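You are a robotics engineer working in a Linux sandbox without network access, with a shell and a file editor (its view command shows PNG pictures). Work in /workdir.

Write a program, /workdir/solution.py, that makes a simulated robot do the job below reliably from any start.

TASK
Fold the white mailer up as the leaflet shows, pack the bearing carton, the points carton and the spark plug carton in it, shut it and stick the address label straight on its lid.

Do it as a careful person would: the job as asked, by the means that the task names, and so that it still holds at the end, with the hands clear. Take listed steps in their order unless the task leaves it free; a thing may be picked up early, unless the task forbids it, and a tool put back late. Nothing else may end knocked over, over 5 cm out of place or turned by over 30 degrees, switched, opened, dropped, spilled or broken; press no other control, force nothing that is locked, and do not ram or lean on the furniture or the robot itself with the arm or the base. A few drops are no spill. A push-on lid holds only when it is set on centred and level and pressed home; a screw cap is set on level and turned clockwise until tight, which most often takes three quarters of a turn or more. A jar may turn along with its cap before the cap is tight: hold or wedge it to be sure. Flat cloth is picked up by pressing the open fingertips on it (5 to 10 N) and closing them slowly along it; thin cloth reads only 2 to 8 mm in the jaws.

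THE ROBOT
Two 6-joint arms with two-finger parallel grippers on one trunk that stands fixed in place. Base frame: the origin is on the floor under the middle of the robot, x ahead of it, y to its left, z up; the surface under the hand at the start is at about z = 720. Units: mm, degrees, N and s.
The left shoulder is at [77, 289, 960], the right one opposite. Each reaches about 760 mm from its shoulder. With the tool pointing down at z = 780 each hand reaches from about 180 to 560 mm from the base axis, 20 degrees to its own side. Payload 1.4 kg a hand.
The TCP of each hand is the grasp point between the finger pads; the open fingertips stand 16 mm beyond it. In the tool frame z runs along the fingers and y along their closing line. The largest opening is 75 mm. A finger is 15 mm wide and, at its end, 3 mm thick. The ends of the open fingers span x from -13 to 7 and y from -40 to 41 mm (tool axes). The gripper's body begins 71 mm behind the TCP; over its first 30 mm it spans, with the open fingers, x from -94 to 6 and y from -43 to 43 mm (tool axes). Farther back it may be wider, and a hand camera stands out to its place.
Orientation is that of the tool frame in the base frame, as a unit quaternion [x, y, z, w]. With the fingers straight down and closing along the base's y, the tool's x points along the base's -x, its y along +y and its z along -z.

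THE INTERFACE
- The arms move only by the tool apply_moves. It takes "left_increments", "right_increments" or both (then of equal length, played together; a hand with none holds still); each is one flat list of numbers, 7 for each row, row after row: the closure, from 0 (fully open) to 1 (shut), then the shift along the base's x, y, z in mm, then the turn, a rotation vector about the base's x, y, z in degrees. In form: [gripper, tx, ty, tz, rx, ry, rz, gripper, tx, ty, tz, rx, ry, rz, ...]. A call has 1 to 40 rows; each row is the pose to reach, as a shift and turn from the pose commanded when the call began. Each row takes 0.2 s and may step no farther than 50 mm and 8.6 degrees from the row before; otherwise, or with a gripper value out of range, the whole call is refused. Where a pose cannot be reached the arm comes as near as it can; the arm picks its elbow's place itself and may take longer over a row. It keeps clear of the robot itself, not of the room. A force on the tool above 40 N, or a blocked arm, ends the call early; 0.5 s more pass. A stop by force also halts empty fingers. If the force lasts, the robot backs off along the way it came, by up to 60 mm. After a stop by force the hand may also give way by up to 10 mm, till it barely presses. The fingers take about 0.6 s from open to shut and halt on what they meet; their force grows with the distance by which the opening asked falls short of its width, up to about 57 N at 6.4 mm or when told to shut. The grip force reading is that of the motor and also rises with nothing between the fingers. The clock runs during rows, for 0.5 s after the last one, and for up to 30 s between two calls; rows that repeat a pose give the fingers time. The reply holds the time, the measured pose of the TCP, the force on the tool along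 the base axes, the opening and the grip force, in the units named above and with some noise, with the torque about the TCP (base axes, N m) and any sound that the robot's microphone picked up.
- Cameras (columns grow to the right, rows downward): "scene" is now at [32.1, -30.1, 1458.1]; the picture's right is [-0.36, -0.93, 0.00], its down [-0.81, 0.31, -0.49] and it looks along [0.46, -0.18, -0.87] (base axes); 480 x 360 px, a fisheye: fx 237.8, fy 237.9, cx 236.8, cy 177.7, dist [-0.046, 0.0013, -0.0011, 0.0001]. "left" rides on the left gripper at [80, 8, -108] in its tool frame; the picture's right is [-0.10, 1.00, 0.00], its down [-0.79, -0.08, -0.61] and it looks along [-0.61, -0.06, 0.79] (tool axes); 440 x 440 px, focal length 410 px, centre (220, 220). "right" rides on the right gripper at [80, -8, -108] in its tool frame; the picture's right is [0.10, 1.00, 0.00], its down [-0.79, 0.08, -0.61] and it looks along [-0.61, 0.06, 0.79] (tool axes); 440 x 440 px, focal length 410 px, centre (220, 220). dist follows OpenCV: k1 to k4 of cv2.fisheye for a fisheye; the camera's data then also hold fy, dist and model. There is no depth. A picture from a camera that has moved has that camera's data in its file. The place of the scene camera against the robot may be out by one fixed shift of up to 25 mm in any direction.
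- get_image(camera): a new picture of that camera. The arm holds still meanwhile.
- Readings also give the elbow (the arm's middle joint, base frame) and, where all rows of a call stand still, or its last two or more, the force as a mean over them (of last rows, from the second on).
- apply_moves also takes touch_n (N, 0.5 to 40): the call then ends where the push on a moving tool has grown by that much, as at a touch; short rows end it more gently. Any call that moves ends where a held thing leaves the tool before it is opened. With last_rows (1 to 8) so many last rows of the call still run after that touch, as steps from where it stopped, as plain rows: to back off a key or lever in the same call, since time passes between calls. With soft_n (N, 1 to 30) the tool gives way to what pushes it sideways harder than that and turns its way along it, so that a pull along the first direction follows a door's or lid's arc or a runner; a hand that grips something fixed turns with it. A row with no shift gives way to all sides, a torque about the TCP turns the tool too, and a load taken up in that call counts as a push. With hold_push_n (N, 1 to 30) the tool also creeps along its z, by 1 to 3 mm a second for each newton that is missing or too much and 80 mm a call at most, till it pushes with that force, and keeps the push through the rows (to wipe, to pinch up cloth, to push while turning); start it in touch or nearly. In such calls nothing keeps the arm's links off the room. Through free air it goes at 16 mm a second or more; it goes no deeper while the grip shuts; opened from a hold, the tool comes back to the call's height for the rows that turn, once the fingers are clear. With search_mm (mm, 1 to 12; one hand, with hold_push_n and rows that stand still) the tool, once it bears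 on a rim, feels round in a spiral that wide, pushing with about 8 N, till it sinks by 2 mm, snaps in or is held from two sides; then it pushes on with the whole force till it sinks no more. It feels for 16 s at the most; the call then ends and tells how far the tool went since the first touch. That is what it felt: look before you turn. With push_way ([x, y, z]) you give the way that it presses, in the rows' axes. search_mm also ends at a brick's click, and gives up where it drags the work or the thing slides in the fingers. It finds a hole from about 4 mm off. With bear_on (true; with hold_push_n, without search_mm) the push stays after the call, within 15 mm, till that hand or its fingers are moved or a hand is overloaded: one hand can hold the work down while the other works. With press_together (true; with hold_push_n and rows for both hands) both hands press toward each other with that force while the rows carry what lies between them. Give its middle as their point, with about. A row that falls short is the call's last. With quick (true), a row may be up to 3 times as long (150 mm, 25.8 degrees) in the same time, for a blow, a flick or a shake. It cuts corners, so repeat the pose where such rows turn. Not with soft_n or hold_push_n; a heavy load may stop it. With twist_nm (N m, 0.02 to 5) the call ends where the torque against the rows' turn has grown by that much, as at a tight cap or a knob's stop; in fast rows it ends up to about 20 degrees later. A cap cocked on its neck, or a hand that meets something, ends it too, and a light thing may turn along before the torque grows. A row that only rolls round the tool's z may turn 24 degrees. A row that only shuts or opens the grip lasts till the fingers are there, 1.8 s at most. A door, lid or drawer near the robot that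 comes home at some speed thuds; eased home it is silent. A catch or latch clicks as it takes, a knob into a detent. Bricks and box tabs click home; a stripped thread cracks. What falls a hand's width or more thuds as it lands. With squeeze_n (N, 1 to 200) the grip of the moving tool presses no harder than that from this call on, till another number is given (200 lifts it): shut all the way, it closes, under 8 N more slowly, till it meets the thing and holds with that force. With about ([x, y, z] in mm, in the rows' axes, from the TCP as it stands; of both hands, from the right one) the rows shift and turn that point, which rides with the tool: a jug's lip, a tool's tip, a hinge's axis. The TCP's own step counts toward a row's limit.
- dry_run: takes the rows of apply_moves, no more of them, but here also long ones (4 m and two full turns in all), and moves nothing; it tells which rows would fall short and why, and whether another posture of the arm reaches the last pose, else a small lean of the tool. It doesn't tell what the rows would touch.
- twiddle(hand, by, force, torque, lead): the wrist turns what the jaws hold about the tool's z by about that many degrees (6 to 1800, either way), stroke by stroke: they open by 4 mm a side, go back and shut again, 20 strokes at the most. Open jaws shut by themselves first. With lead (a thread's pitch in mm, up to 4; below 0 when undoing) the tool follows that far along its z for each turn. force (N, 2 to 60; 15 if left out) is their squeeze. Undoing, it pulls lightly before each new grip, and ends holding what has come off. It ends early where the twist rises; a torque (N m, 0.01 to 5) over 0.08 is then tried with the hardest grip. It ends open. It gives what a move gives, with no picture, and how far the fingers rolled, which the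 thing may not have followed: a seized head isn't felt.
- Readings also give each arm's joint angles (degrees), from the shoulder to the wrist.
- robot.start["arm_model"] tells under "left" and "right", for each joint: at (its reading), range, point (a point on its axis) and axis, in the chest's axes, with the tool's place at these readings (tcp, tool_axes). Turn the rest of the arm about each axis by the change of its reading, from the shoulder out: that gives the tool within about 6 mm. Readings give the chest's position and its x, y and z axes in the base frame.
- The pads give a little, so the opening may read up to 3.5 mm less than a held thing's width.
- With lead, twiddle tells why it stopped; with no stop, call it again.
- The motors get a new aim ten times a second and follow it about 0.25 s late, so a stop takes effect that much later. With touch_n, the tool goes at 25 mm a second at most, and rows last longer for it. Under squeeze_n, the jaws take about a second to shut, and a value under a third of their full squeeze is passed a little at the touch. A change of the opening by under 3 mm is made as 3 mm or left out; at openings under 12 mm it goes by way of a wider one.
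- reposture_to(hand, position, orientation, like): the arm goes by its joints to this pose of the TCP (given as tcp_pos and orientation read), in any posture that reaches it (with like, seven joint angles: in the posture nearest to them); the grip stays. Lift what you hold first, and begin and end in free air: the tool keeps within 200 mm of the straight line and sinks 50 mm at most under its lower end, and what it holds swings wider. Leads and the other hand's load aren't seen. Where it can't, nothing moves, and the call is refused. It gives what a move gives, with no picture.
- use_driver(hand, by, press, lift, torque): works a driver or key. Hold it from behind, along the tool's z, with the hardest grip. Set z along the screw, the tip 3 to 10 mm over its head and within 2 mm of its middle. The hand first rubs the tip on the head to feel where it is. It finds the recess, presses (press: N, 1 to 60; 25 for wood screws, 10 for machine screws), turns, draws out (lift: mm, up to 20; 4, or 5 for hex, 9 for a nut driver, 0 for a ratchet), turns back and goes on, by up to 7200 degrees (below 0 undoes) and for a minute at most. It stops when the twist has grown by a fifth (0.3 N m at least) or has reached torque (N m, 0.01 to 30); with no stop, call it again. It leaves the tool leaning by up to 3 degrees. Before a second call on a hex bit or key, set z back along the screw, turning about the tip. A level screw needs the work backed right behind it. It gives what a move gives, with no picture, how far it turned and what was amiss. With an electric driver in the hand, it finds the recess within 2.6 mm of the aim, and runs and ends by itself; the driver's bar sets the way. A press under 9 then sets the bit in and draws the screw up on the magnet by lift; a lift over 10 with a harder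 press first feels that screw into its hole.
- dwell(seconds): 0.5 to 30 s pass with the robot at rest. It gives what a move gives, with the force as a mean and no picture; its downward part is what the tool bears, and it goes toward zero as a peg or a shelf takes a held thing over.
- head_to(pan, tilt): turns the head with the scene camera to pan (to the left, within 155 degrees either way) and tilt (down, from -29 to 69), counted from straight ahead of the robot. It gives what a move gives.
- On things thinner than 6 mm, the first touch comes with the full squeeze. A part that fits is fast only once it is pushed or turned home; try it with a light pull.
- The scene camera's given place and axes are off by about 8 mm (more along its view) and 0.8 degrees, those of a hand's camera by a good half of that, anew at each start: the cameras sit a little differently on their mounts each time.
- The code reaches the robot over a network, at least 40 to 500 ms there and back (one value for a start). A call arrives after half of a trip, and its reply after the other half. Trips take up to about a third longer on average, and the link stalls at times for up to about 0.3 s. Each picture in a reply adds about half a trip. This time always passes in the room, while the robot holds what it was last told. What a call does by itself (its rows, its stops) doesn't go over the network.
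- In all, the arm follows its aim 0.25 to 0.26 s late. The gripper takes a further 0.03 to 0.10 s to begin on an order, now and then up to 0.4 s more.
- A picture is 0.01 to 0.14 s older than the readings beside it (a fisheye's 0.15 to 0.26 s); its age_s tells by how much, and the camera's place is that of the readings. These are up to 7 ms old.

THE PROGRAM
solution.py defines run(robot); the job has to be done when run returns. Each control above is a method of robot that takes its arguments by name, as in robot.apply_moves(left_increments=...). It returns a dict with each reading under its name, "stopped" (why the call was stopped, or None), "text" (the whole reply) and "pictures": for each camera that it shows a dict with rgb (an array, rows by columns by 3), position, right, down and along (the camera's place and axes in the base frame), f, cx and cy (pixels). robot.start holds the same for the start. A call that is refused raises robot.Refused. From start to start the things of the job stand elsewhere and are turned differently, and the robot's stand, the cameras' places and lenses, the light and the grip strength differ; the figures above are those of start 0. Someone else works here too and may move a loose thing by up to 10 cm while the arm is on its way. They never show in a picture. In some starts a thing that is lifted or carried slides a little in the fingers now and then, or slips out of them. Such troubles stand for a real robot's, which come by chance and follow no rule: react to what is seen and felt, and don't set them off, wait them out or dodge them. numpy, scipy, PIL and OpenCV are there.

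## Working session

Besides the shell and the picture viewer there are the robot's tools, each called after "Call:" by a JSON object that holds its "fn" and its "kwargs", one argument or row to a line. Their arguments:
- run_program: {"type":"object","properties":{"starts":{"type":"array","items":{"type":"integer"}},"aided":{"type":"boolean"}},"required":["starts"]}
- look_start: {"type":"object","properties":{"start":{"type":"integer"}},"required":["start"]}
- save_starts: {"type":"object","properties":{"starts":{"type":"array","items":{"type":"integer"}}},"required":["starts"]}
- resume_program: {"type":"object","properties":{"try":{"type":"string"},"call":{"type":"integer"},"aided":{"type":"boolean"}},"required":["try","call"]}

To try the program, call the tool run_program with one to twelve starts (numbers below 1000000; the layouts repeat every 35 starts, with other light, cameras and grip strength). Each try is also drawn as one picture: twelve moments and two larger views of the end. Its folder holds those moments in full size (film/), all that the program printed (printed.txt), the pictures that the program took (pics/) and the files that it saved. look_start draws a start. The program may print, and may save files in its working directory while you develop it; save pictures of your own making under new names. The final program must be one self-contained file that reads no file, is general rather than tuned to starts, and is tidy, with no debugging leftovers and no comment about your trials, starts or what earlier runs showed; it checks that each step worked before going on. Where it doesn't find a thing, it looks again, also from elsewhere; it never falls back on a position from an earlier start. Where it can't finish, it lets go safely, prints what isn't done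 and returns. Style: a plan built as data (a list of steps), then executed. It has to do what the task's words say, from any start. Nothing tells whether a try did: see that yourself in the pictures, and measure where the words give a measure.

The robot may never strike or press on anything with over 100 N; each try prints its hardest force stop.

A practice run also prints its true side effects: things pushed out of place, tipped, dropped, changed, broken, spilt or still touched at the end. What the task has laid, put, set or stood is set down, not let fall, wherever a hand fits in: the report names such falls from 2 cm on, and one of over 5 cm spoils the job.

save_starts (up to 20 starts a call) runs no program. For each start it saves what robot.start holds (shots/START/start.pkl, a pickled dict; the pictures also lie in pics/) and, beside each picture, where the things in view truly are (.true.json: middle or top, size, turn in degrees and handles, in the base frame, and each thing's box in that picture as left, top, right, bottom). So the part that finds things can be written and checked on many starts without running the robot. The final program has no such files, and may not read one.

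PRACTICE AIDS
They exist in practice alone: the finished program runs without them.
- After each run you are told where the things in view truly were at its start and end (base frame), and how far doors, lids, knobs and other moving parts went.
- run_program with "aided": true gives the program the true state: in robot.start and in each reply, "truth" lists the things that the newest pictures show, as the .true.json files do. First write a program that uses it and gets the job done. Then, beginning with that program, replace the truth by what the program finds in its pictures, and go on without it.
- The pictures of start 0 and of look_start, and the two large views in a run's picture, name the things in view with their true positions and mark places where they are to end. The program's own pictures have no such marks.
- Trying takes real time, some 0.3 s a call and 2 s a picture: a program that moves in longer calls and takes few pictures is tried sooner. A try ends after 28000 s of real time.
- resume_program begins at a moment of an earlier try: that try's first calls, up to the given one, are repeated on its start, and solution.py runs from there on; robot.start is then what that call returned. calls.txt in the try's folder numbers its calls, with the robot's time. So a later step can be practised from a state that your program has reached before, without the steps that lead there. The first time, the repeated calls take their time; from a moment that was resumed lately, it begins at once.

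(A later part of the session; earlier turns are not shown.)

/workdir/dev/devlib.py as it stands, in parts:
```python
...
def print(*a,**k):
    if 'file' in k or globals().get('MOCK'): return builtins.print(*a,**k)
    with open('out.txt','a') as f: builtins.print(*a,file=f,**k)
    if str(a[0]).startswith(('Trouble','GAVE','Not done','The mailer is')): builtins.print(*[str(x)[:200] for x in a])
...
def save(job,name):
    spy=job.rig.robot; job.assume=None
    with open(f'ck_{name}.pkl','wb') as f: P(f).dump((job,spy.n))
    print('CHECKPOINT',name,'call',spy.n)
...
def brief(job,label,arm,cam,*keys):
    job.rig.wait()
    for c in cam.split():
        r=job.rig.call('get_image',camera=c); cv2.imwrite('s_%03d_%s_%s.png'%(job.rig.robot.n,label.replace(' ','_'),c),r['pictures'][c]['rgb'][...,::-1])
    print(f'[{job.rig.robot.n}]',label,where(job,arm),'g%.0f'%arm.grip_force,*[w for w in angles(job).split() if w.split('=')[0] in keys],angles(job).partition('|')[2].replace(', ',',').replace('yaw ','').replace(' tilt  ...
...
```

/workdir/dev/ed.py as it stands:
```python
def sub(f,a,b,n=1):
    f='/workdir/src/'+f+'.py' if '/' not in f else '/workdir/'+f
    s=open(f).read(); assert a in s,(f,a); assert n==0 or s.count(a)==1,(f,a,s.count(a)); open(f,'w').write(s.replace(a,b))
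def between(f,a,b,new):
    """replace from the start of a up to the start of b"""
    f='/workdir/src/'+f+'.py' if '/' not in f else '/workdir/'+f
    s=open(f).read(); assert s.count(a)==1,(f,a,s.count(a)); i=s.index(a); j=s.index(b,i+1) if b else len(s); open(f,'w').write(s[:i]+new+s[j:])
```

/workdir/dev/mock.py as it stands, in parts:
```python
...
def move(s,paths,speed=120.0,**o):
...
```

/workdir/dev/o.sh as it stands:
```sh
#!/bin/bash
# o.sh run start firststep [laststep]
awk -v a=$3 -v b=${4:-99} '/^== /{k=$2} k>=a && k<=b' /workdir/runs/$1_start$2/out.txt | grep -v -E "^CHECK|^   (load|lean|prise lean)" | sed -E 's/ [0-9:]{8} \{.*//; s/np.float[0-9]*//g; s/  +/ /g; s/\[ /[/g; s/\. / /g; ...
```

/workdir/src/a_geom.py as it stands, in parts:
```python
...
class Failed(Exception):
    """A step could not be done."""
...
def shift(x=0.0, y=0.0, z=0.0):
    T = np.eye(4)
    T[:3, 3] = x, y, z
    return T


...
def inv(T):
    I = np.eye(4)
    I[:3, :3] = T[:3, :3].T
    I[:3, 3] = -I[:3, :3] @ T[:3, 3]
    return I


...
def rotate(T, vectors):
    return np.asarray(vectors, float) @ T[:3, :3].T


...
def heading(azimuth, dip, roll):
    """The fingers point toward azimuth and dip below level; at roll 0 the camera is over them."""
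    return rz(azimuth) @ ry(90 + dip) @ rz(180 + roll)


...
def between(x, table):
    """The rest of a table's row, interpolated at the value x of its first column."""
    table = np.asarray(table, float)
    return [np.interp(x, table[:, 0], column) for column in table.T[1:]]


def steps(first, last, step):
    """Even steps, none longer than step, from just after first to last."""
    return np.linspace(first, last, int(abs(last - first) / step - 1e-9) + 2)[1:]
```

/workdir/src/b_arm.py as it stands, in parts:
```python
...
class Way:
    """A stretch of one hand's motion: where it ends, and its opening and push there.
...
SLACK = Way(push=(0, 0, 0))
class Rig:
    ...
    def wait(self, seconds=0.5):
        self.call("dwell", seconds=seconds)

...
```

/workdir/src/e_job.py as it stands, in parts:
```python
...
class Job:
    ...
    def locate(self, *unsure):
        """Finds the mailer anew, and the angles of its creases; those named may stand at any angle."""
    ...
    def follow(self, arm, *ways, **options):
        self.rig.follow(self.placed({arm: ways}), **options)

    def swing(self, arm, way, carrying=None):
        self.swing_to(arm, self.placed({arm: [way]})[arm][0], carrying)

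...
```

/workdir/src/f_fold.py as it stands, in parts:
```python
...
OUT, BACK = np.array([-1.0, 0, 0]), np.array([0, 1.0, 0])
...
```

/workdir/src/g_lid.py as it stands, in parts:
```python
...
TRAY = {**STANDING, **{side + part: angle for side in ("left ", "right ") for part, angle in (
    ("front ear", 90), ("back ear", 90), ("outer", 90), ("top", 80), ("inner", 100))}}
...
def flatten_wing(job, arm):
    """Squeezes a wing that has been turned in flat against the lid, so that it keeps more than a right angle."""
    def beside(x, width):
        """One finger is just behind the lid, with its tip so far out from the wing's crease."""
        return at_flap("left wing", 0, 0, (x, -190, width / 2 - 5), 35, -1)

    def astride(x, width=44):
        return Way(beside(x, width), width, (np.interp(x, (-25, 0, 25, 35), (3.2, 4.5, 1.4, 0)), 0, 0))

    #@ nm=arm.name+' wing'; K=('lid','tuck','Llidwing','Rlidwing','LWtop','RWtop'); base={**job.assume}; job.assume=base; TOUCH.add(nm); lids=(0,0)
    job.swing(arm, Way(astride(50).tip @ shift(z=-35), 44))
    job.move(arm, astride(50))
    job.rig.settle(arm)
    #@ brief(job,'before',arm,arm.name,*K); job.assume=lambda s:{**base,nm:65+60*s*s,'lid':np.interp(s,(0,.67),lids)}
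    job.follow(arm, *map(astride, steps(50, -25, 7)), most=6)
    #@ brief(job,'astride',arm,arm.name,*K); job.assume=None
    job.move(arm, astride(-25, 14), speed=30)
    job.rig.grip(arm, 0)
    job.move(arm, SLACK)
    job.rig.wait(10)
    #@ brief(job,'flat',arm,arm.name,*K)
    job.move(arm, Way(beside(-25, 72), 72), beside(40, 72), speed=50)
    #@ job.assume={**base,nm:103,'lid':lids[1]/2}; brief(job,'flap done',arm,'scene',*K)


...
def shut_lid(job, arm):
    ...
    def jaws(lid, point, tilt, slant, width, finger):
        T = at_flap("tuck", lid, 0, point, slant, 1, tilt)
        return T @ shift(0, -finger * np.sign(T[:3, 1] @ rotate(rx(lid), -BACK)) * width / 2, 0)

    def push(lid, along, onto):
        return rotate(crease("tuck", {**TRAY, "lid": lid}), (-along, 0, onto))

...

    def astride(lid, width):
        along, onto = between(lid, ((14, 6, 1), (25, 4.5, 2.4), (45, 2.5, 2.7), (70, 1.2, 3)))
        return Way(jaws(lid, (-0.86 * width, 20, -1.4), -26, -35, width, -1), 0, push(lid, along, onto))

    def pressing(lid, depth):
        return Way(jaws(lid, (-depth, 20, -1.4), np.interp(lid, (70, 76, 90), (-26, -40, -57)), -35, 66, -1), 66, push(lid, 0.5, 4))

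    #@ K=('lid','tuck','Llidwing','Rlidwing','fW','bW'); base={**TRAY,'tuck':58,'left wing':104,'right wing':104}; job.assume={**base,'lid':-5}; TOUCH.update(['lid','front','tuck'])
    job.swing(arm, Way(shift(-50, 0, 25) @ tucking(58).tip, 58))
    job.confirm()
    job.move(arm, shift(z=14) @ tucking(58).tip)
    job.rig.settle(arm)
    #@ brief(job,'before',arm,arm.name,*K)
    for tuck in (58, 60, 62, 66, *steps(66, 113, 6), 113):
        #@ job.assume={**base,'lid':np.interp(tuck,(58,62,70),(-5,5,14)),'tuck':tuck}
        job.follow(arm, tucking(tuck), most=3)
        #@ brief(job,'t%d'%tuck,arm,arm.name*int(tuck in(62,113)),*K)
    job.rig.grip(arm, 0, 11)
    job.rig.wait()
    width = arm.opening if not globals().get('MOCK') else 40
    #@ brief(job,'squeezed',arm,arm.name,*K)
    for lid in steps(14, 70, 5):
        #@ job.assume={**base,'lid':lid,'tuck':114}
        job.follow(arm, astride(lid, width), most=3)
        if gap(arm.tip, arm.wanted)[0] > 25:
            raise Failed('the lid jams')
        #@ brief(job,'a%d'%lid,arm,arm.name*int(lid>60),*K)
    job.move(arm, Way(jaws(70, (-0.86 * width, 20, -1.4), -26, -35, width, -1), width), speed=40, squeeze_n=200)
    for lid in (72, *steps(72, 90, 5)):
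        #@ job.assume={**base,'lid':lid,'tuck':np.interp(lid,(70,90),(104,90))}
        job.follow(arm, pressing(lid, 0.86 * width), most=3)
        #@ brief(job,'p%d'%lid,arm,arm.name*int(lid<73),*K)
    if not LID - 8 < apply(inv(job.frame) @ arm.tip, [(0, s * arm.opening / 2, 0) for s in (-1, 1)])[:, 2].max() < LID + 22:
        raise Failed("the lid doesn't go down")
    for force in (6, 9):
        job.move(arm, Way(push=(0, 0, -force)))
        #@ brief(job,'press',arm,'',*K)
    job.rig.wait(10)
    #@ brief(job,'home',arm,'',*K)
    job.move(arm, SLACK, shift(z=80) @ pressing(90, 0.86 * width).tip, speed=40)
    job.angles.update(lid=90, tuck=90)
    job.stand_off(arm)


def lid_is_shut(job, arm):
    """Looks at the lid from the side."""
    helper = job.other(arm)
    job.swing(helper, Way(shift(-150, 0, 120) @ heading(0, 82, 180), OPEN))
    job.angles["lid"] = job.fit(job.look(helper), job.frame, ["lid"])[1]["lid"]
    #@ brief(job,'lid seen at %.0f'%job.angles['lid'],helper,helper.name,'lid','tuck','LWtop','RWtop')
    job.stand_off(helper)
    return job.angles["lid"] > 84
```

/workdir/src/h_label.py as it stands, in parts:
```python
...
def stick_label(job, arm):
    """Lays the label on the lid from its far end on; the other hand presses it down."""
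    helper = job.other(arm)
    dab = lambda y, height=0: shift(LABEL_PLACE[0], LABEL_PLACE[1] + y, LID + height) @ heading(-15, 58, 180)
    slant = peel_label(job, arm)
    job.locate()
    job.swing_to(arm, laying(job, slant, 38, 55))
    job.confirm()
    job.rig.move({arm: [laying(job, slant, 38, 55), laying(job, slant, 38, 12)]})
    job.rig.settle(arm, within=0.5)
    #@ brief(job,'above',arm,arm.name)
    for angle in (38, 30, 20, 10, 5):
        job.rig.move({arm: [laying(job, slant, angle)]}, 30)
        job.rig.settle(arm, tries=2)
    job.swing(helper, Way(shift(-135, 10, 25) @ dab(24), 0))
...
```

```bash
cd /workdir; W=175 dev/o.sh 093 21 16 20 | grep -v "^\[[0-9]*\] at \|pinched\|let go\|before\| t[6-9]"; python3 -c "
from PIL import Image
import glob
R='runs/093_start21/'
W=Image.new('RGB',(1320,880)); 
fs=sorted(glob.glob(R+'s_*t113*'))[-1:]+sorted(glob.glob(R+'s_*squeezed*')+glob.glob(R+'s_*_a6*')[:1]+glob.glob(R+'s_*p72*')+glob.glob(R+'s_*lid_seen*'))
print(fs)
for k,f in enumerate(fs[:6]): W.paste(Image.open(f),(440*(k%3),440*(k//3)))
W.save('v/a.png')"
```

```text
== 16 fold the left wing in
[1116] turned l [-87.7 32.8 139.5] F[-1.3 -1.4 -2.8] w2 g60 fW=90 Llidwing=105 lid=0 Rlidwing=1 tuck=0 [429,-2,723] -90 tilt 1
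[1145] astride l [-66.8 43.7 131.4] F[-1.6 1.6 -1.2] w44 g0 Llidwing=127 LWtop=79 lid=-2 tuck=0 [429,-2,722] -91
[1151] flat l [-67.9 57.9 134.3] F[0.4 -2.3 2 ] w6 g15 Llidwing=172 LWtop=79 lid=0 Rlidwing=1 tuck=0 [428,-2,721] -91
[1154] flap done l [-134.7 26.5 128 ] F[0.8 -1.7 0.8] w72 g0 Llidwing=103 LWtop=79 Rlidwing=1 [429,-2,721] -91
== 17 fold the right wing in
[1205] turned r [85.6 35.5 143.6] F[1 -1 0.1] w2 g60 fW=90 lid=1 Rlidwing=105 tuck=0 [426,-4,721] -92
[1234] astride r [68.3 44.4 130.3] F[1.5 0.7 -0.7] w45 g1 Llidwing=103 LWtop=79 lid=-2 Rlidwing=125 RWtop=77 [427,-4,721] -92
[1240] flat r [67.2 60.3 132 ] F[0.3 -1.7 1.8] w6 g12 LWtop=79 lid=0 Rlidwing=172 RWtop=77 tuck=0 [427,-4,721] -92
[1243] flap done r [132.9 29.2 125.8] F[-1 -2.2 0.6] w72 g0 Llidwing=103 LWtop=79 Rlidwing=104 RWtop=77 [427,-4,721] -92
== 18 fold the tuck in
[1294] turned r [63.5 93.1 177.1] F[-0.2 -2.8 0.4] w2 g60 fW=90 Llidwing=103 lid=-14 Rlidwing=103 tuck=98 [430,-6,722] -90
== 19 shut the lid
[1321] t58 r [19.1 71.7 211.5] F[0 0 1] w58 g0 bW=89 fW=90 Llidwing=103 lid=0 tuck=54 [429,-6,721] -90
[1340] t101 r [22.6 21.6 160.1] F[1 -3.4 2.9] w52 g2 bW=91 fW=90 Llidwing=103 lid=9 tuck=105 [429,-6,721] -90
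[1342] t107 r [21.5 24.1 154.2] F[1.4 -3.3 3.1] w50 g1 bW=91 fW=90 Llidwing=103 lid=9 tuck=112 [429,-6,721] -90
[1345] t113 r [20.8 25 151.7] F[1.4 -3.9 3.9] w46 g4 bW=91 fW=90 Llidwing=103 lid=10 Rlidwing=103 tuck=115 [429,-6,721] -90
[1348] t113 r [20.5 25.1 152.2] F[1.3 -2.4 4.8] w46 g3 bW=91 fW=90 Llidwing=103 lid=10 Rlidwing=103 tuck=115 [429,-6,721] -90
[1352] squeezed r [20 21.2 152.6] F[1.4 -2.2 5.1] w40 g10 bW=91 fW=90 Llidwing=103 lid=14 Rlidwing=103 tuck=115 [429,-6,721] -90
[1354] a18 r [18.6 6 147 ] F[0.3 1.4 4 ] w35 g10 bW=91 fW=90 Llidwing=103 lid=25 Rlidwing=103 tuck=115 [429,-6,721] -90
[1356] a23 r [18.8 -1.3 142.4] F[0.1 1.8 5 ] w34 g8 bW=91 fW=90 Llidwing=103 lid=30 Rlidwing=103 tuck=115 [429,-6,721] -90
[1358] a28 r [18.6 -8.5 136.7] F[0 1.1 4.8] w34 g8 bW=91 fW=90 Llidwing=103 lid=35 Rlidwing=103 tuck=115 [429,-6,721] -90
[1360] a32 r [18.7 -13.4 131.4] F[0.5 -0.2 4.4] w34 g7 bW=91 fW=90 Llidwing=103 lid=40 Rlidwing=103 tuck=115 [429,-6,721] -90
[1362] a37 r [17.7 -8 128.7] F[-0.5 -0.2 3.3] w25 g5 bW=91 fW=90 Llidwing=103 lid=47 Rlidwing=103 tuck=115 [443,-4,721] -90
[1364] a42 r [16.9 -14.2 121.8] F[-1.4 0.1 2.8] w19 g7 bW=91 fW=90 Llidwing=103 lid=54 Rlidwing=103 tuck=113 [447,-3,721] -89
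[1366] a46 r [20.4 -16.4 115.3] F[-0.9 -0.2 2.1] w11 g2 bW=91 fW=90 Llidwing=103 lid=62 Rlidwing=103 tuck=76 [458,-4,721] -87
 [1367] STOP stopped in row 1 (right hand): the held thing left the tool; the commanded pose is now the measured one
 stop dev ('r', array([0.4, -0.7, 2.6, -2.2, 2.4, -0.8]), array([9., 2]), array([34., 22., 118., 6., 70., -57]))
[1370] a51 r [23.2 -24.6 102.5] F[-0.9 0.5 0.9] w0 g16 bW=91 fW=90 Llidwing=103 lid=70 Rlidwing=103 tuck=69 [460,-4,721] -87
[1372] a56 r [22.5 -26.4 98.1] F[-0.3 0.2 1.5] w0 g16 bW=91 fW=90 Llidwing=103 lid=72 Rlidwing=103 tuck=69 [460,-4,721] -87
[1375] a60 r [22.8 -27.8 91.8] F[0.5 -1 2.7] w0 g15 bW=91 fW=90 Llidwing=103 lid=74 tuck=69 [460,-4,721] -87
[1378] a65 r [22.8 -29.6 85.3] F[0.7 -0.9 2.7] w0 g15 bW=91 fW=90 Llidwing=103 lid=77 tuck=69 [460,-4,721] -87
[1381] a70 r [21.9 -35.5 75.1] F[0.4 -1.1 2 ] w0 g15 bW=91 fW=90 Llidwing=103 lid=78 Rlidwing=103 tuck=69 [460,-4,721] -87
[1385] p72 r [20.6 -50.5 60.8] F[0.3 0 1.7] w66 g0 fW=90 Llidwing=103 lid=68 tuck=70 [478,-2,721] -85
[1387] p76 r [23 -52 59] F[-0 -0.5 -0.7] w66 g1 fW=90 Llidwing=103 lid=66 tuck=77 [478,-2,721] -85
[1389] p81 r [22.6 -52.6 53.4] F[0.9 -1.8 1.7] w66 g0 fW=90 Llidwing=103 lid=68 tuck=77 [478,-2,721] -85
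[1391] p85 r [23.1 -53.3 47.3] F[0.9 -1.7 1.9] w66 g0 fW=90 Llidwing=103 lid=71 tuck=77 [478,-2,721] -85
[1393] p90 r [22.4 -53.5 42.6] F[0.9 -2.1 2 ] w66 g0 fW=90 Llidwing=103 lid=73 tuck=78 [478,-2,721] -85
[1395] press r [36 -71 19] F[-0.5 -0.1 0.9] w66 g0 fW=90 Llidwing=103 lid=47 tuck=69 [478,-2,721] -85
[1397] press r [37.3 -72.1 17.5] F[-0.3 -0.1 4.7] w66 g0 fW=90 Llidwing=103 lid=47 tuck=69 [478,-2,721] -85
[1399] home r [37.3 -72.1 17.5] F[0.7 -1 6.4] w66 g0 fW=90 Llidwing=103 lid=47 tuck=69 [478,-2,721] -85
[1406] lid seen at 78 l [-150.1 -2.7 121.3] F[-0.7 -2.2 -0.5] w74 g0 LWtop=78 lid=42 RWtop=76 tuck=68 [478,-3,721] -85
Trouble as I tried to shut the lid: it isn't seen to be done.
GAVE UP shut the lid
[1411] failed l [-371 -104.1 189.8] F[-0.4 1.8 0.5] w74 r [370.3 -106.7 193 ] F[-0.1 0 -0.9] w66 | fW=90 LWtop=78 lid=42 tuck=68 | [478, -3, 721] yaw -85 tilt 0
['runs/093_start21/s_1348_t113_right.png', 'runs/093_start21/s_1352_squeezed_right.png', 'runs/093_start21/s_1375_a60_right.png', 'runs/093_start21/s_1385_p72_right.png', 'runs/093_start21/s_1406_lid_seen_at_78_left.png']
```

View /workdir/v/a.png

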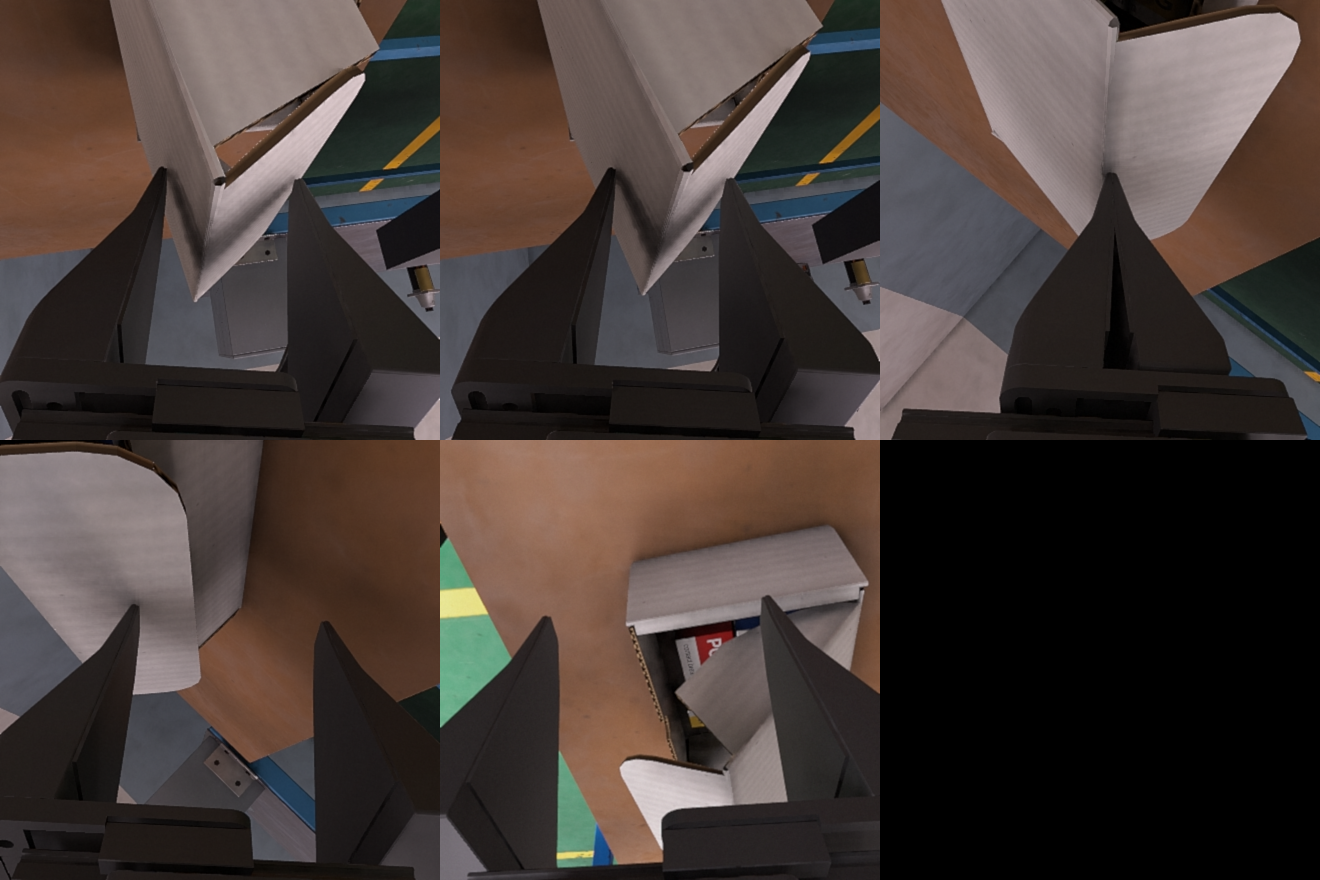

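```bash
cd /workdir; grep -h "tuck=1[2-9][0-9]" runs/*/printed.txt runs/*/out.txt 2>/dev/null | cut -c1-170 | head -20; echo; grep -l "flatten_flap(job, arm, \"tuck\"" runs/*/solution.py; for r in $(grep -l "flatten_flap(job, arm, \"tuck\"" runs/*/solution.py | xargs -n1 dirname); do echo $r; grep -h "flatten_flap(job, arm, \"tuck\"" $r/solution.py; grep -h "astride\|flat \|flap done\|STOP\|Trouble" $r/printed.txt | cut -c1-170 | tail -5; done
```

```text
[751] astride r [ 43.1  55.2 161.6] F[ 0.7 -0.9  4.1] w44 g1 bW=89 fW=90 Llidwing=61 lid=-4 Rlidwing=62 tuck=136  [430,22,721] -87
[757] flat r [ 44.1  56.4 149.3] F[-0.6 -3.4 -2. ] w7 g17 bW=90 fW=90 Llidwing=61 lid=0 Rlidwing=62 tuck=172  [429,21,722] -87
dirname: missing operand
Try 'dirname --help' for more information.
```

```bash
cd /workdir; f=$(grep -l "tuck=172" runs/*/printed.txt); echo $f; d=$(dirname $f); grep -A12 "tuck=172" $f | cut -c1-190; grep -n "flatten_flap" $d/solution.py | cut -c1-200; ls runs | sed -n '60,75p' | tr '\n' ' '; ls -t runs/0[67]*/printed.txt | head -0; for r in runs/06[5-9]* runs/07[0-2]*; do echo "$r: $(grep -h "lid=\(8\|9\)[0-9]" $r/printed.txt | tail -1 | cut -c1-160)"; done
```

```text
runs/059_start18/printed.txt
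[757] flat r [ 44.1  56.4 149.3] F[-0.6 -3.4 -2. ] w7 g17 bW=90 fW=90 Llidwing=61 lid=0 Rlidwing=62 tuck=172  [429,21,722] -87
[760] flap done r [ 46.2  49.6 227.9] F[ 0.4 -1.7 -0.9] w50 g0 bW=90 fW=90 Llidwing=61 lid=-1 Rlidwing=62 tuck=104  [429,21,721] -87
CHECKPOINT tuckflat call 760
[769] before r [142.2  48.4 130.6] F[-0.5 -2.   0.7] w44 g0 bW=90 fW=90 Llidwing=61 lid=-1 Rlidwing=62 tuck=104  [429,21,721] -88
[782] astride r [ 68.6  47.8 128.7] F[ 2.1  1.4 -0.7] w44 g1 fW=90 Llidwing=61 lid=-3 Rlidwing=124 tuck=104  [429,21,722] -87
[788] flat r [ 68.8  62.7 132.1] F[ 0.8 -2.3  1. ] w5 g11 fW=90 Llidwing=61 lid=-3 Rlidwing=172 tuck=104  [429,21,722] -87
[791] flap done r [142.4  44.5 131.1] F[-0.6 -2.3  0.5] w50 g0 bW=89 fW=90 Llidwing=61 Rlidwing=104  [429,21,721] -87
CHECKPOINT wingflat call 791
1163:def flatten_flap(job, arm, panel, along, slant, camera, force, lids, tilt):
1345:    flatten_flap(job,R,'tuck',45,-45,1,8,(-6,-3),20); keep(job,'tuckflat')
1346:    flatten_flap(job,R,'left wing',-190,35,-1,4.5,(-3,-3),0); keep(job,'wingflat')
061_start18 062_start18 063_start18 064_start18 065_start18 066_start18 067_start18 068_start18 069_start18 070_start18 071_start20 072_start20 073_start20 074_start20 075_start0 075_start14 runs/065_start18: 
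runs/066_start18: [1031] end l [-212.9  -26.9  176.9] F[ 0.4  0.4 -0.2] w40 r [ 19.1 -50.1 129. ] F[-0.7  0.2 -1.3] w66 | fW=90 Llidwing=103 LWtop=78 lid=92 RfE=90 RinW=99 Rlidwi
runs/067_start18: [1046] label3 r [339.   46.9  87.1] F[ 0.2 -0.   1.2] w66 | bW=91 lid=92 RbE=90 RfE=90 RinW=99 Rlidwing=103 RoutW=90 RWtop=80 tuck=88 | [460, 34, 721] yaw -87 t
runs/068_start18: [1083] free l [170.9  34.  149.7] F[-1.4 -1.   0.2] w40 r [383.2  67.5 160.4] F[ 0.3  1.6 -1. ] w0 | fW=90 LWtop=78 lid=92 RWtop=80
runs/069_start18: [1175] off l [-124.8   37.6   84.7] F[ 0.1 -3.   0.6] w0 r [ 17.  -54.4  79.2] F[-0.8  1.2 -1.3] w7 | bW=91 fW=90 LinW=101 LoutW=90 LWtop=78 lid=91 RinW=99 Rout
runs/070_start18: 
runs/071_start20: 
runs/072_start20: 
```

```bash
cd /workdir; for n in 060 061 062 063; do d=runs/${n}_start18; echo "## $n"; grep -n "^def run" -A12 $d/solution.py | grep -i "flap\|lid\|tuck" | cut -c1-170 | head -6; grep "lid=" $d/printed.txt | cut -c1-150 | tail -16; done
```

```text
## 060
1373-    job.assume={**TRAY,'tuck':104,'left wing':61,'right wing':104}; TOUCH.update([a+b for a in ('left ','right ') for b in ('outer','inner','top','front ear')])
1377-    flatten_flap(job,L,'left wing',-190,35,-1,4.5,(-3,-3),0); job.swing(L,shift(-220,-40,170)@heading(20,60,180)); release(); job.swing(R,shift(-220,-40,170)@heading
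1378-    shut_lid(job,L); job.park(L,R); rig.wait(20); show(job,'end','scene'); keep(job,'shut')
[871] lid24 l [-35.2  24.6 159. ] F[-0.   4.2  1. ] w0 g43 bW=91 fW=91 Llidwing=103 lid=18 Rlidwing=103 tuck=104  [423,24,724] -86 tilt 2
[873] lid30 l [-33.2  15.7 155.3] F[0.2 4.2 1.9] w0 g42 bW=91 fW=91 Llidwing=103 lid=24 Rlidwing=103 tuck=104  [423,24,724] -86 tilt 2
[875] lid36 l [-32.8  -0.3 145.5] F[0.1 3.3 1.1] w0 g42 bW=91 fW=91 Llidwing=103 lid=35 Rlidwing=103 tuck=104  [423,24,724] -86 tilt 3
[878] lid42 l [-32.7  -6.8 139.7] F[0.7 3.5 1.9] w0 g42 bW=91 fW=91 Llidwing=103 lid=40 tuck=104  [423,24,724] -86 tilt 3
[881] lid48 l [-33.6 -14.  131.9] F[1.7 3.3 1.6] w0 g42 bW=91 fW=91 Llidwing=103 lid=46 tuck=104  [423,24,724] -86 tilt 3
[884] lid54 l [-34.1 -14.5 129.9] F[1.2 2.7 2.4] w0 g42 bW=91 fW=91 Llidwing=103 lid=48 tuck=103  [423,24,724] -86 tilt 2
[887] lid60 l [-34.  -12.5 128.2] F[0.1 3.1 3.7] w0 g42 bW=91 fW=90 Llidwing=103 lid=48 tuck=102  [423,25,723] -86 tilt 1
[890] lid66 l [-30.5  -6.1 123.9] F[-1.4  3.5  7. ] w0 g43 bW=91 fW=89 Llidwing=103 lid=49 tuck=100  [423,25,721] -86
[893] lid72 l [-27.2  -0.7 119.8] F[-2.9  4.6 12.1] w0 g42 bW=91 fW=89 Llidwing=103 lid=49 tuck=100  [423,25,721] -86
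[896] lid76 l [-42.1 -57.   70. ] F[-0.1  0.  -0.3] w0 g42 bW=91 fW=89 Llidwing=103 lid=27 tuck=97  [302,12,721] -25
[898] lid80 l [-35.6 -44.5  72.2] F[-0.  -0.2 -0.6] w0 g42 bW=91 fW=89 Llidwing=103 lid=27 tuck=97  [302,12,721] -25
[900] lid84 l [-31.6 -36.5  74.1] F[ 0.3  0.5 -0.7] w0 g42 bW=91 fW=89 Llidwing=103 lid=27 tuck=97  [302,12,721] -25
[902] lid88 l [-31.4 -36.4  72.5] F[0.6 0.9 0.1] w0 g42 bW=91 fW=89 Llidwing=103 lid=27 tuck=97  [302,12,721] -25
[904] lid92 l [-33.3 -36.1  70.7] F[ 0.1 -0.4  0.8] w0 g42 bW=91 fW=89 Llidwing=103 lid=27 tuck=97  [302,12,721] -25
[907] home l [-65.3 -68.6  38.7] F[-0.5 -0.6  0.9] w0 g42 bW=91 fW=89 Llidwing=103 lid=27 tuck=97  [302,12,721] -25
[910] shut l [-38.5 -39.3 122.8] F[ 0.1 -0.  -1.3] w0 g42 bW=91 fW=89 Llidwing=103 lid=27 tuck=97  [302,12,721] -25
## 061
1367-    job=restore(robot,'060_start18','flaps')
1369-    shut_lid(job,L); job.park(L,R); rig.wait(20); show(job,'end','scene'); keep(job,'shut')
[879] lid40 l [-19.6  37.2 180.9] F[-6.6  0.3 15.4] w28 g3 bW=90 fW=90 Llidwing=103 lid=3 Rlidwing=103 tuck=115  [424,23,722] -86
[882] lid45 l [-17.2  34.1 178.9] F[-6.9  0.2 16.6] w28 g3 bW=90 fW=90 Llidwing=103 lid=3 Rlidwing=103 tuck=115  [424,22,722] -86
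[884] lid50 l [-15.   30.  176.6] F[-7.5 -1.2 16.6] w28 g4 bW=90 fW=90 Llidwing=103 lid=5 Rlidwing=103 tuck=115  [424,22,722] -86
[886] lid55 l [-38.2 -55.4  81.6] F[-0.5  0.  -0.1] w28 g0 bW=90 fW=90 Llidwing=103 lid=7 Rlidwing=103 tuck=104  [441,3,721] -87
[889] lid60 l [-25.6 -44.6  85.2] F[ 0.5  1.2 -0. ] w28 g0 bW=90 fW=90 lid=7 Rlidwing=103 tuck=104  [441,3,721] -87
[891] lid65 l [-20.3 -37.3  86.3] F[-0.   0.6  1.1] w28 g0 bW=90 fW=90 lid=7 Rlidwing=103 tuck=104  [441,3,721] -87
[893] lid70 l [-20.9 -41.9  80.1] F[-0.4  0.3  1.3] w36 g0 bW=90 fW=90 lid=7 Rlidwing=103 tuck=104  [441,3,721] -87
[896] lid75 l [-18.8 -49.2  70.1] F[-0.3  0.7  1. ] w53 g0 bW=90 fW=90 lid=7 Rlidwing=103 tuck=104  [441,3,721] -87
[898] lid80 l [-17.5 -50.2  64.9] F[-0.2  0.2  1.2] w56 g0 bW=90 fW=90 lid=7 Rlidwing=103 tuck=104  [441,3,721] -87
[900] lid85 l [-22.2 -54.7  52.2] F[0.1 0.5 1.1] w56 g0 bW=90 fW=90 lid=7 Rlidwing=103 tuck=104  [441,3,721] -87
[903] lid90 l [-24.2 -57.4  42.8] F[-0.4  0.5  1. ] w56 g0 bW=90 fW=90 lid=7 Rlidwing=103 tuck=104  [441,3,721] -87
[905] press l [-33.  -66.4  29.4] F[-0.2  0.6  3.1] w56 g1 bW=90 fW=90 lid=7 Rlidwing=103 tuck=104  [435,6,722] -85
[907] press l [-32.6 -65.4  30.2] F[-0.4  0.8  7. ] w56 g2 bW=90 fW=90 lid=7 Rlidwing=103 tuck=104  [435,6,722] -85
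[909] press l [-32.6 -64.7  30.2] F[-0.6  0.6 10.9] w56 g3 bW=90 fW=90 lid=7 Rlidwing=103 tuck=104  [435,6,722] -85
[911] home l [-32.3 -64.4  30.1] F[-0.4  0.5 10.7] w56 g3 bW=90 fW=90 lid=7 Rlidwing=103 tuck=104  [435,6,722] -85
[914] shut l [-20.3 -54.1 127.3] F[ 0.  -0.3 -1.4] w56 g0 bW=90 fW=90 lid=7 Rlidwing=103 tuck=104  [435,6,721] -85
## 062
1370-    job=restore(robot,'060_start18','flaps')
1372-    shut_lid(job,L); job.park(L,R); rig.wait(20); show(job,'end','scene'); keep(job,'shut')
[879] lid40 l [-22.1 -14.3 127.8] F[-0.2  0.   4. ] w28 g2 bW=91 fW=90 Llidwing=103 lid=45 Rlidwing=103 tuck=115  [434,25,721] -86
[882] lid45 l [-22.1 -18.2 122.2] F[0.  0.4 3.9] w28 g1 bW=91 fW=90 Llidwing=103 lid=49 Rlidwing=103 tuck=115  [434,25,721] -86
[884] lid50 l [-21.7 -21.1 115.3] F[0.7 1.2 1.5] w28 g1 bW=91 fW=90 Llidwing=103 lid=54 Rlidwing=103 tuck=115  [436,24,721] -86
[886] lid55 l [-21.5 -24.4 108.7] F[0.5 1.3 1.3] w28 g2 bW=91 fW=90 Llidwing=103 lid=58 Rlidwing=103 tuck=115  [436,24,721] -86
[889] lid60 l [-21.6 -27.4 102.3] F[0.5 1.4 1.2] w28 g1 bW=91 fW=90 Llidwing=103 lid=62 Rlidwing=103 tuck=115  [436,24,721] -86
[891] lid65 l [-20.7 -31.7  93.6] F[-0.7  0.4  2.7] w28 g1 bW=91 fW=90 Llidwing=103 lid=67 Rlidwing=103 tuck=114  [435,23,721] -86
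[893] lid70 l [-19.  -39.8  84.4] F[-0.8  0.1  2.6] w36 g0 bW=91 fW=90 Llidwing=103 lid=71 Rlidwing=103 tuck=104  [430,20,721] -88
[896] lid75 l [-18.1 -48.8  72.6] F[-0.7  0.2  2.5] w53 g1 bW=91 fW=90 Llidwing=103 lid=75 Rlidwing=103 tuck=104  [427,20,721] -87
[898] lid80 l [-17.9 -49.7  66.1] F[-0.3  0.5  3. ] w56 g0 bW=91 fW=90 Llidwing=103 lid=79 Rlidwing=103 tuck=103  [427,20,721] -87
[900] lid85 l [-19.2 -52.9  55.9] F[0.1 1.1 2.5] w56 g1 bW=91 fW=90 Llidwing=103 lid=86 Rlidwing=103 tuck=103  [427,20,721] -87
[903] lid90 l [-19.9 -53.5  48. ] F[-0.2  0.8  2.5] w56 g1 bW=91 fW=90 Llidwing=103 lid=92 Rlidwing=103 tuck=103  [427,20,721] -87
[905] press l [-19.1 -52.3  49.1] F[-0.  -0.   7.4] w57 g1 bW=91 fW=90 Llidwing=103 lid=92 Rlidwing=103 tuck=103  [427,20,721] -87
[907] press l [-19.4 -51.8  48.9] F[-0.9 -1.3 11.2] w57 g2 bW=91 fW=90 Llidwing=103 lid=92 Rlidwing=103 tuck=103  [427,20,721] -87
[909] press l [-19.3 -51.1  49.5] F[-0.5 -0.6 12.9] w57 g3 bW=91 fW=90 Llidwing=103 lid=92 Rlidwing=103 tuck=103  [427,20,721] -87
[911] home l [-19.7 -51.3  48.9] F[-0.5 -0.4 13.4] w57 g3 bW=91 fW=90 Llidwing=103 lid=92 Rlidwing=103 tuck=103  [427,20,721] -87
[914] shut l [-19.4 -53.8 126.6] F[-0.1 -0.5 -1. ] w56 g0 bW=91 fW=90 Llidwing=103 lid=58 Rlidwing=103 tuck=104  [423,21,721] -86
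## 063
1396-    turn_flap(job,L,'left wing',-205,33,160,(0,0)); flatten_flap(job,L,'left wing',-190,35,-1,4.5,(0,0),0); job.swing(L,away); release(); job.swing(R,away); show(job
[646] packed l [-220.1  -40.3  167.7] F[ 0.3  0.  -0.9] w59 | bW=89 fW=91 LinW=100 Llidwing=2 LWtop=80 lid=0 RinW=100 Rlidwing=-1 RWtop=80 tuck=0 | [4
[684] packed l [-220.5  -35.9  173.9] F[ 0.   0.5 -0.5] w59 r [220.3 -37.6 171.3] F[-0.6  0.6 -1. ] w47 | bW=89 fW=91 LinW=100 Llidwing=2 LWtop=80 lid
```

```bash
cd /workdir; awk '$1>=1318 && $1<=1368' runs/093_start21/moves.txt | cut -c1-150; grep -h "\] a[0-9]\|\] p[0-9]\|squeezed\|press\|home" runs/066_start18/printed.txt | cut -c1-140
```

```text
1320 r want[ 20.  70. 211.] miss[ 0. -0.  1.] push[-0.   0.  -0.1] w58 g0 dq[-0.  1.  1. -1. -1. -1.]
1322 r want[ 20.  56. 208.] miss[-1. -2. -5.] push[ 0.1 -0.4 -0.8] w58 g0 dq[ 0. -2.  2. -1.  1.  0.]
1324 r want[ 20.  43. 204.] miss[ 2. -2. -3.] push[ 0.4 -0.5 -1. ] w58 g0 dq[ 0. -1.  2. -0.  1.  0.]
1327 r want[ 20.  33. 198.] miss[-1. -1. -2.] push[ 0.4 -0.2 -1.3] w58 g0 dq[ 0. -1.  2. -0.  1.  0.]
1329 r want[ 20.  23. 190.] miss[ 1.  3. -1.] push[ 0.6  0.1 -1.8] w58 g0 dq[ 0. -1.  2. -0.  2.  0.]
1331 r want[ 20.  21. 183.] miss[1. 6. 1.] push[ 0.7  0.  -1.9] w58 g0 dq[0. 2. 0. 3. 1. 0.]
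1333 r want[ 20.  20. 176.] miss[1. 4. 1.] push[ 0.7 -0.2 -2.2] w58 g0 dq[ 0.  2. -0.  3. -0. -0.]
1335 r want[ 20.  20. 170.] miss[ 3.  1. -1.] push[ 0.6 -0.2 -2.6] w55 g0 dq[-0.  2. -0.  2.  0. -1.]
1337 r want[ 20.  21. 165.] miss[ 3.  1. -1.] push[ 0.2  0.  -3.1] w55 g0 dq[-0.  2. -1.  1. -0. -2.]
1339 r want[ 20.  21. 160.] miss[3. 0. 0.] push[-0.2  0.2 -3.2] w52 g2 dq[-0.  2. -0.  0.  0. -1.]
1341 r want[ 20.  22. 155.] miss[ 1.  2. -1.] push[-0.5  0.4 -3.6] w50 g1 dq[-0.  2. -0.  0.  0. -1.]
1343 r want[ 20.  23. 151.] miss[1. 2. 2.] push[-0.7  0.5 -3.7] w46 g4 dq[-0.  2.  1. -1.  0. -1.]
1346 r want[ 20.  23. 151.] miss[1. 2. 1.] push[-0.8  0.3 -3.9] w46 g4 dq[-0.  2.  1. -1.  0. -1.]
1353 r want[ 20.  16. 146.] miss[ -1. -10.   1.] push[-0.9 -1.6 -3.9] w35 g9 dq[ 0.  0.  1. -0.  2.  0.]
1355 r want[ 20.   9. 142.] miss[ -1. -11.   0.] push[-0.8 -1.1 -3.8] w34 g8 dq[ 1. -0.  2. -1.  2.  0.]
1357 r want[ 20.   3. 138.] miss[ -2. -11.  -1.] push[-0.8 -0.2 -3.8] w34 g8 dq[ 0. -0.  2. -2.  2. -0.]
1359 r want[ 20.  -3. 133.] miss[ -1. -11.  -1.] push[-0.7  0.8 -3.7] w34 g7 dq[-0.  0.  1. -2.  3. -0.]
1361 r want[ 20.  -9. 127.] miss[ -1. -10.  -2.] push[-0.6  1.8 -3.6] w34 g7 dq[-0. -0.  1. -3.  3. -1.]
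1363 r want[ 20. -14. 121.] miss[-3. -0.  1.] push[-0.4  1.7 -3.3] w19 g7 dq[ 0. -0.  1. -1.  3. -1.]
1365 r want[ 20. -19. 115.] miss[-3.  0.  1.] push[ 0.   1.6 -2.9] w19 g7 dq[-0. -0.  1.  0.  3. -1.]
[978] squeezed r [ 19.9  19.5 151.8] F[ 1.7 -4.2  5.6] w37 g11 bW=91 fW=90 Llidwing=103 lid=18 Rlidwing=103 tuck=116  [441,36,721] -89
[980] a18 r [ 17.4  10.6 148.6] F[-0.3  1.9  6.7] w37 g11 bW=91 fW=90 Llidwing=103 lid=22 Rlidwing=103 tuck=115  [441,36,721] -89
[982] a23 r [ 17.    3.1 143.6] F[-0.7  1.4  6.2] w37 g10 bW=91 fW=90 Llidwing=103 lid=26 Rlidwing=103 tuck=115  [441,36,721] -89
[984] a28 r [ 18.2  -2.6 138.5] F[-0.7  0.7  5.6] w37 g10 bW=91 fW=90 Llidwing=103 lid=31 Rlidwing=103 tuck=115  [441,36,721] -89
[986] a32 r [ 18.5  -8.9 132.7] F[-1.   0.3  4.5] w37 g10 bW=91 fW=90 Llidwing=103 lid=36 Rlidwing=103 tuck=115  [441,36,721] -89
[988] a37 r [ 18.6 -13.7 126.8] F[-1.6 -0.2  3.9] w37 g10 bW=91 fW=90 Llidwing=103 lid=41 Rlidwing=103 tuck=115  [441,36,721] -89
[990] a42 r [ 20.3 -13.2 123. ] F[-1.2 -0.4  2.8] w32 g6 bW=91 fW=90 Llidwing=103 lid=47 Rlidwing=103 tuck=115  [448,36,721] -89
[992] a46 r [ 19.2 -16.9 118.5] F[-1.4  0.1  2.4] w29 g9 bW=91 fW=90 Llidwing=103 lid=52 Rlidwing=103 tuck=115  [449,36,721] -88
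[994] a51 r [ 19.1 -20.5 111.9] F[-2.  -0.2  1.6] w29 g9 bW=91 fW=90 Llidwing=103 lid=56 Rlidwing=103 tuck=115  [449,36,721] -88
[996] a56 r [ 18.8 -24.6 105. ] F[-1.8  0.5  1. ] w29 g8 bW=91 fW=90 Llidwing=103 lid=60 Rlidwing=103 tuck=115  [449,36,721] -88
[999] a60 r [ 18.6 -28.   97.1] F[-0.6 -1.5  3.4] w28 g10 bW=91 fW=90 Llidwing=103 lid=64 Rlidwing=103 tuck=115  [450,36,721] -88
[1002] a65 r [ 19.7 -30.8  91.1] F[-0.6 -1.3  3.5] w28 g8 bW=91 fW=90 Llidwing=103 lid=68 Rlidwing=103 tuck=115  [450,34,721] -88
[1005] a70 r [ 20.1 -32.6  81.4] F[-1.5 -0.1  2.7] w27 g7 bW=91 fW=90 Llidwing=103 lid=74 Rlidwing=103 tuck=115  [450,34,721] -88
[1009] p72 r [ 30.3 -49.6  60.2] F[0.3 1.1 1.9] w66 g1 bW=91 fW=90 Llidwing=103 lid=81 Rlidwing=103 tuck=97  [460,34,721] -87
[1011] p76 r [ 20.5 -52.5  62.8] F[-0.2 -0.3 -0.9] w66 g0 fW=90 Llidwing=103 lid=82 Rlidwing=103 tuck=97  [460,34,721] -87
[1013] p81 r [ 18.9 -50.9  60.4] F[ 0.9 -1.3  2.1] w66 g0 fW=90 Llidwing=103 lid=82 Rlidwing=103 tuck=96  [460,34,721] -87
[1015] p85 r [ 17.9 -48.5  58. ] F[ 1.  -1.7  2.7] w66 g0 fW=90 Llidwing=103 lid=84 Rlidwing=103 tuck=95  [460,34,721] -87
[1017] p90 r [ 17.  -46.9  52.5] F[ 1.2 -1.8  3.2] w66 g1 fW=90 Llidwing=103 lid=87 Rlidwing=103 tuck=93  [460,34,721] -87
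[1019] press r [ 18.5 -51.7  45.9] F[-0.5  0.4  4.9] w66 g2 fW=90 Llidwing=103 lid=91 Rlidwing=103 tuck=88  [460,34,721] -87
[1021] press r [ 17.5 -52.7  44.7] F[-0.2 -0.3  7.9] w66 g2 fW=90 Llidwing=103 lid=91 Rlidwing=103 tuck=88  [460,34,721] -87
[1023] press r [ 15.8 -53.   44.8] F[-0.8 -0.6 11.1] w66 g3 fW=90 Llidwing=103 lid=91 Rlidwing=103 tuck=88  [460,34,721] -87
[1025] home r [ 15.8 -53.   44.9] F[ 0.  -1.5 12.3] w66 g3 fW=90 Llidwing=103 lid=91 Rlidwing=103 tuck=88  [460,34,721] -87
```

```bash
cd /workdir/dev && python3 - <<'EOF'
from ed import *
between('g_lid','    def astride(lid, width):',"    #@ K=('lid','tuck','Llidwing','Rlidwing','fW','bW'); base={**TRAY,'tuck':58",'''    def astride(lid, width, drift):
        along, onto = between(lid, ((14, 6, 1), (25, 5, 2.3), (45, 3, 2.6), (70, 1.6, 2.8)))
        return Way(shift(0, drift) @ jaws(lid, (-0.86 * width, 20, -1.4), -26, -35, width, -1), 0, push(lid, along, onto), loose=BACK)

    def pressing(lid, depth, width, drift):
        tilt = np.interp(lid, (70, 76, 90), (-26, -40, -57))
        return Way(shift(0, drift) @ jaws(lid, (-depth, 20, -1.4), tilt, -35, width, -1), width, push(lid, 0, 3.5), loose=BACK)

''')
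between('g_lid','''    width = arm.opening if not''','''    for force in (6, 9):''','''    #@ brief(job,'squeezed',arm,arm.name,*K)
    drift = 0.0                     # the loose mailer bears little push from the front, so the hand gives way instead
    for lid in steps(14, 70, 8):
        #@ job.assume={**base,'lid':lid,'tuck':114}; arm.opening=40 if globals().get('MOCK') else arm.opening
        job.follow(arm, astride(lid, arm.opening, drift), most=3)
        miss = rotate(inv(job.frame), (arm.tip - arm.wanted)[:3, 3])
        drift += miss[1] - np.clip(miss[1], -4, 6)
        #@ brief(job,'a%d drift %.0f %s'%(lid,drift,miss.round()),arm,arm.name*int(lid>65),*K,wait=0); arm.opening=40 if globals().get('MOCK') else arm.opening
        if miss[2] > 22 or arm.opening < 14:
            raise Failed("the tuck doesn't go in")
    depth, width = 0.86 * arm.opening, arm.opening
    job.move(arm, Way(astride(70, width, drift).tip, width), speed=40, squeeze_n=200)
    for lid, width in ((72, width + 12), (74, 56), (78, 70), (82, 70), (86, 70), (90, 70)):
        #@ job.assume={**base,'lid':lid,'tuck':np.interp(lid,(70,90),(104,90))}
        job.follow(arm, pressing(lid, np.interp(lid, (72, 82), (depth, 34)), width, drift), most=3, speed=50)
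        #@ brief(job,'p%d'%lid,arm,arm.name*int(lid==78),*K)
''')
sub('g_lid','''    job.rig.wait(10)
    #@ brief(job,'home',arm,'',*K)
    job.move(arm, SLACK, shift(z=80) @ pressing(90, 0.86 * width).tip, speed=40)
''','''    job.rig.wait(10)
    #@ brief(job,'home',arm,'',*K)
    job.move(arm, SLACK, shift(z=80) @ pressing(90, 34, width, drift).tip, speed=40)
''')
sub('g_lid','heading(0, 82, 180)','heading(0, 82, 0)')
sub('g_lid','''    job.swing(helper, Way(shift(-150''','''    job.locate()
    job.swing(helper, Way(shift(-150''')
EOF
grep -n "def brief" -A14 devlib.py; grep -n "def heading" -A6 ../src/a_geom.py; sed -n '/for lid, width in/,/^def lid_is/p' ../src/g_lid.py
```

```text
56:def brief(job,label,arm,cam,*keys):
57-    job.rig.wait()
58-    for c in cam.split():
59-        r=job.rig.call('get_image',camera=c); cv2.imwrite('s_%03d_%s_%s.png'%(job.rig.robot.n,label.replace(' ','_'),c),r['pictures'][c]['rgb'][...,::-1])
60-    print(f'[{job.rig.robot.n}]',label,where(job,arm),'g%.0f'%arm.grip_force,*[w for w in angles(job).split() if w.split('=')[0] in keys],angles(job).partition('|')[2].replace(', ',',').replace('yaw ','').replace(' tilt 0','') if keys else '')
61-_wait=Rig.wait
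62-def _logged(s,seconds=0.5):
63-    _wait(s,seconds)
64-    if isinstance(s.robot,Spy):
65-        with open('log.txt','a') as f:
66-            for a in s.arms: print(a.side,*a.aim,*a.q,*a.force,*s.robot.last[a.name+'_wrist_torque'],file=f)
67-Rig.wait=_logged
68-import re
69-def dry(job,arm,tips):
70-    origin=chain(arm.side,arm.aim)[0]; flat=[]
132:def heading(azimuth, dip, roll):
133-    """The fingers point toward azimuth and dip below level; at roll 0 the camera is over them."""
134-    return rz(azimuth) @ ry(90 + dip) @ rz(180 + roll)
135-
136-
137-def by_finger(T, toward, width):
138-    """The pose at which one finger, the one farthest toward the given way, has its tip where T has its origin."""
    for lid, width in ((72, width + 12), (74, 56), (78, 70), (82, 70), (86, 70), (90, 70)):
        #@ job.assume={**base,'lid':lid,'tuck':np.interp(lid,(70,90),(104,90))}
        job.follow(arm, pressing(lid, np.interp(lid, (72, 82), (depth, 34)), width, drift), most=3, speed=50)
        #@ brief(job,'p%d'%lid,arm,arm.name*int(lid==78),*K)
    for force in (6, 9):
        job.move(arm, Way(push=(0, 0, -force)))
        #@ brief(job,'press',arm,'',*K)
    job.rig.wait(10)
    #@ brief(job,'home',arm,'',*K)
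    job.move(arm, SLACK, shift(z=80) @ pressing(90, 34, width, drift).tip, speed=40)
    job.angles.update(lid=90, tuck=90)
    job.stand_off(arm)


def lid_is_shut(job, arm):
```

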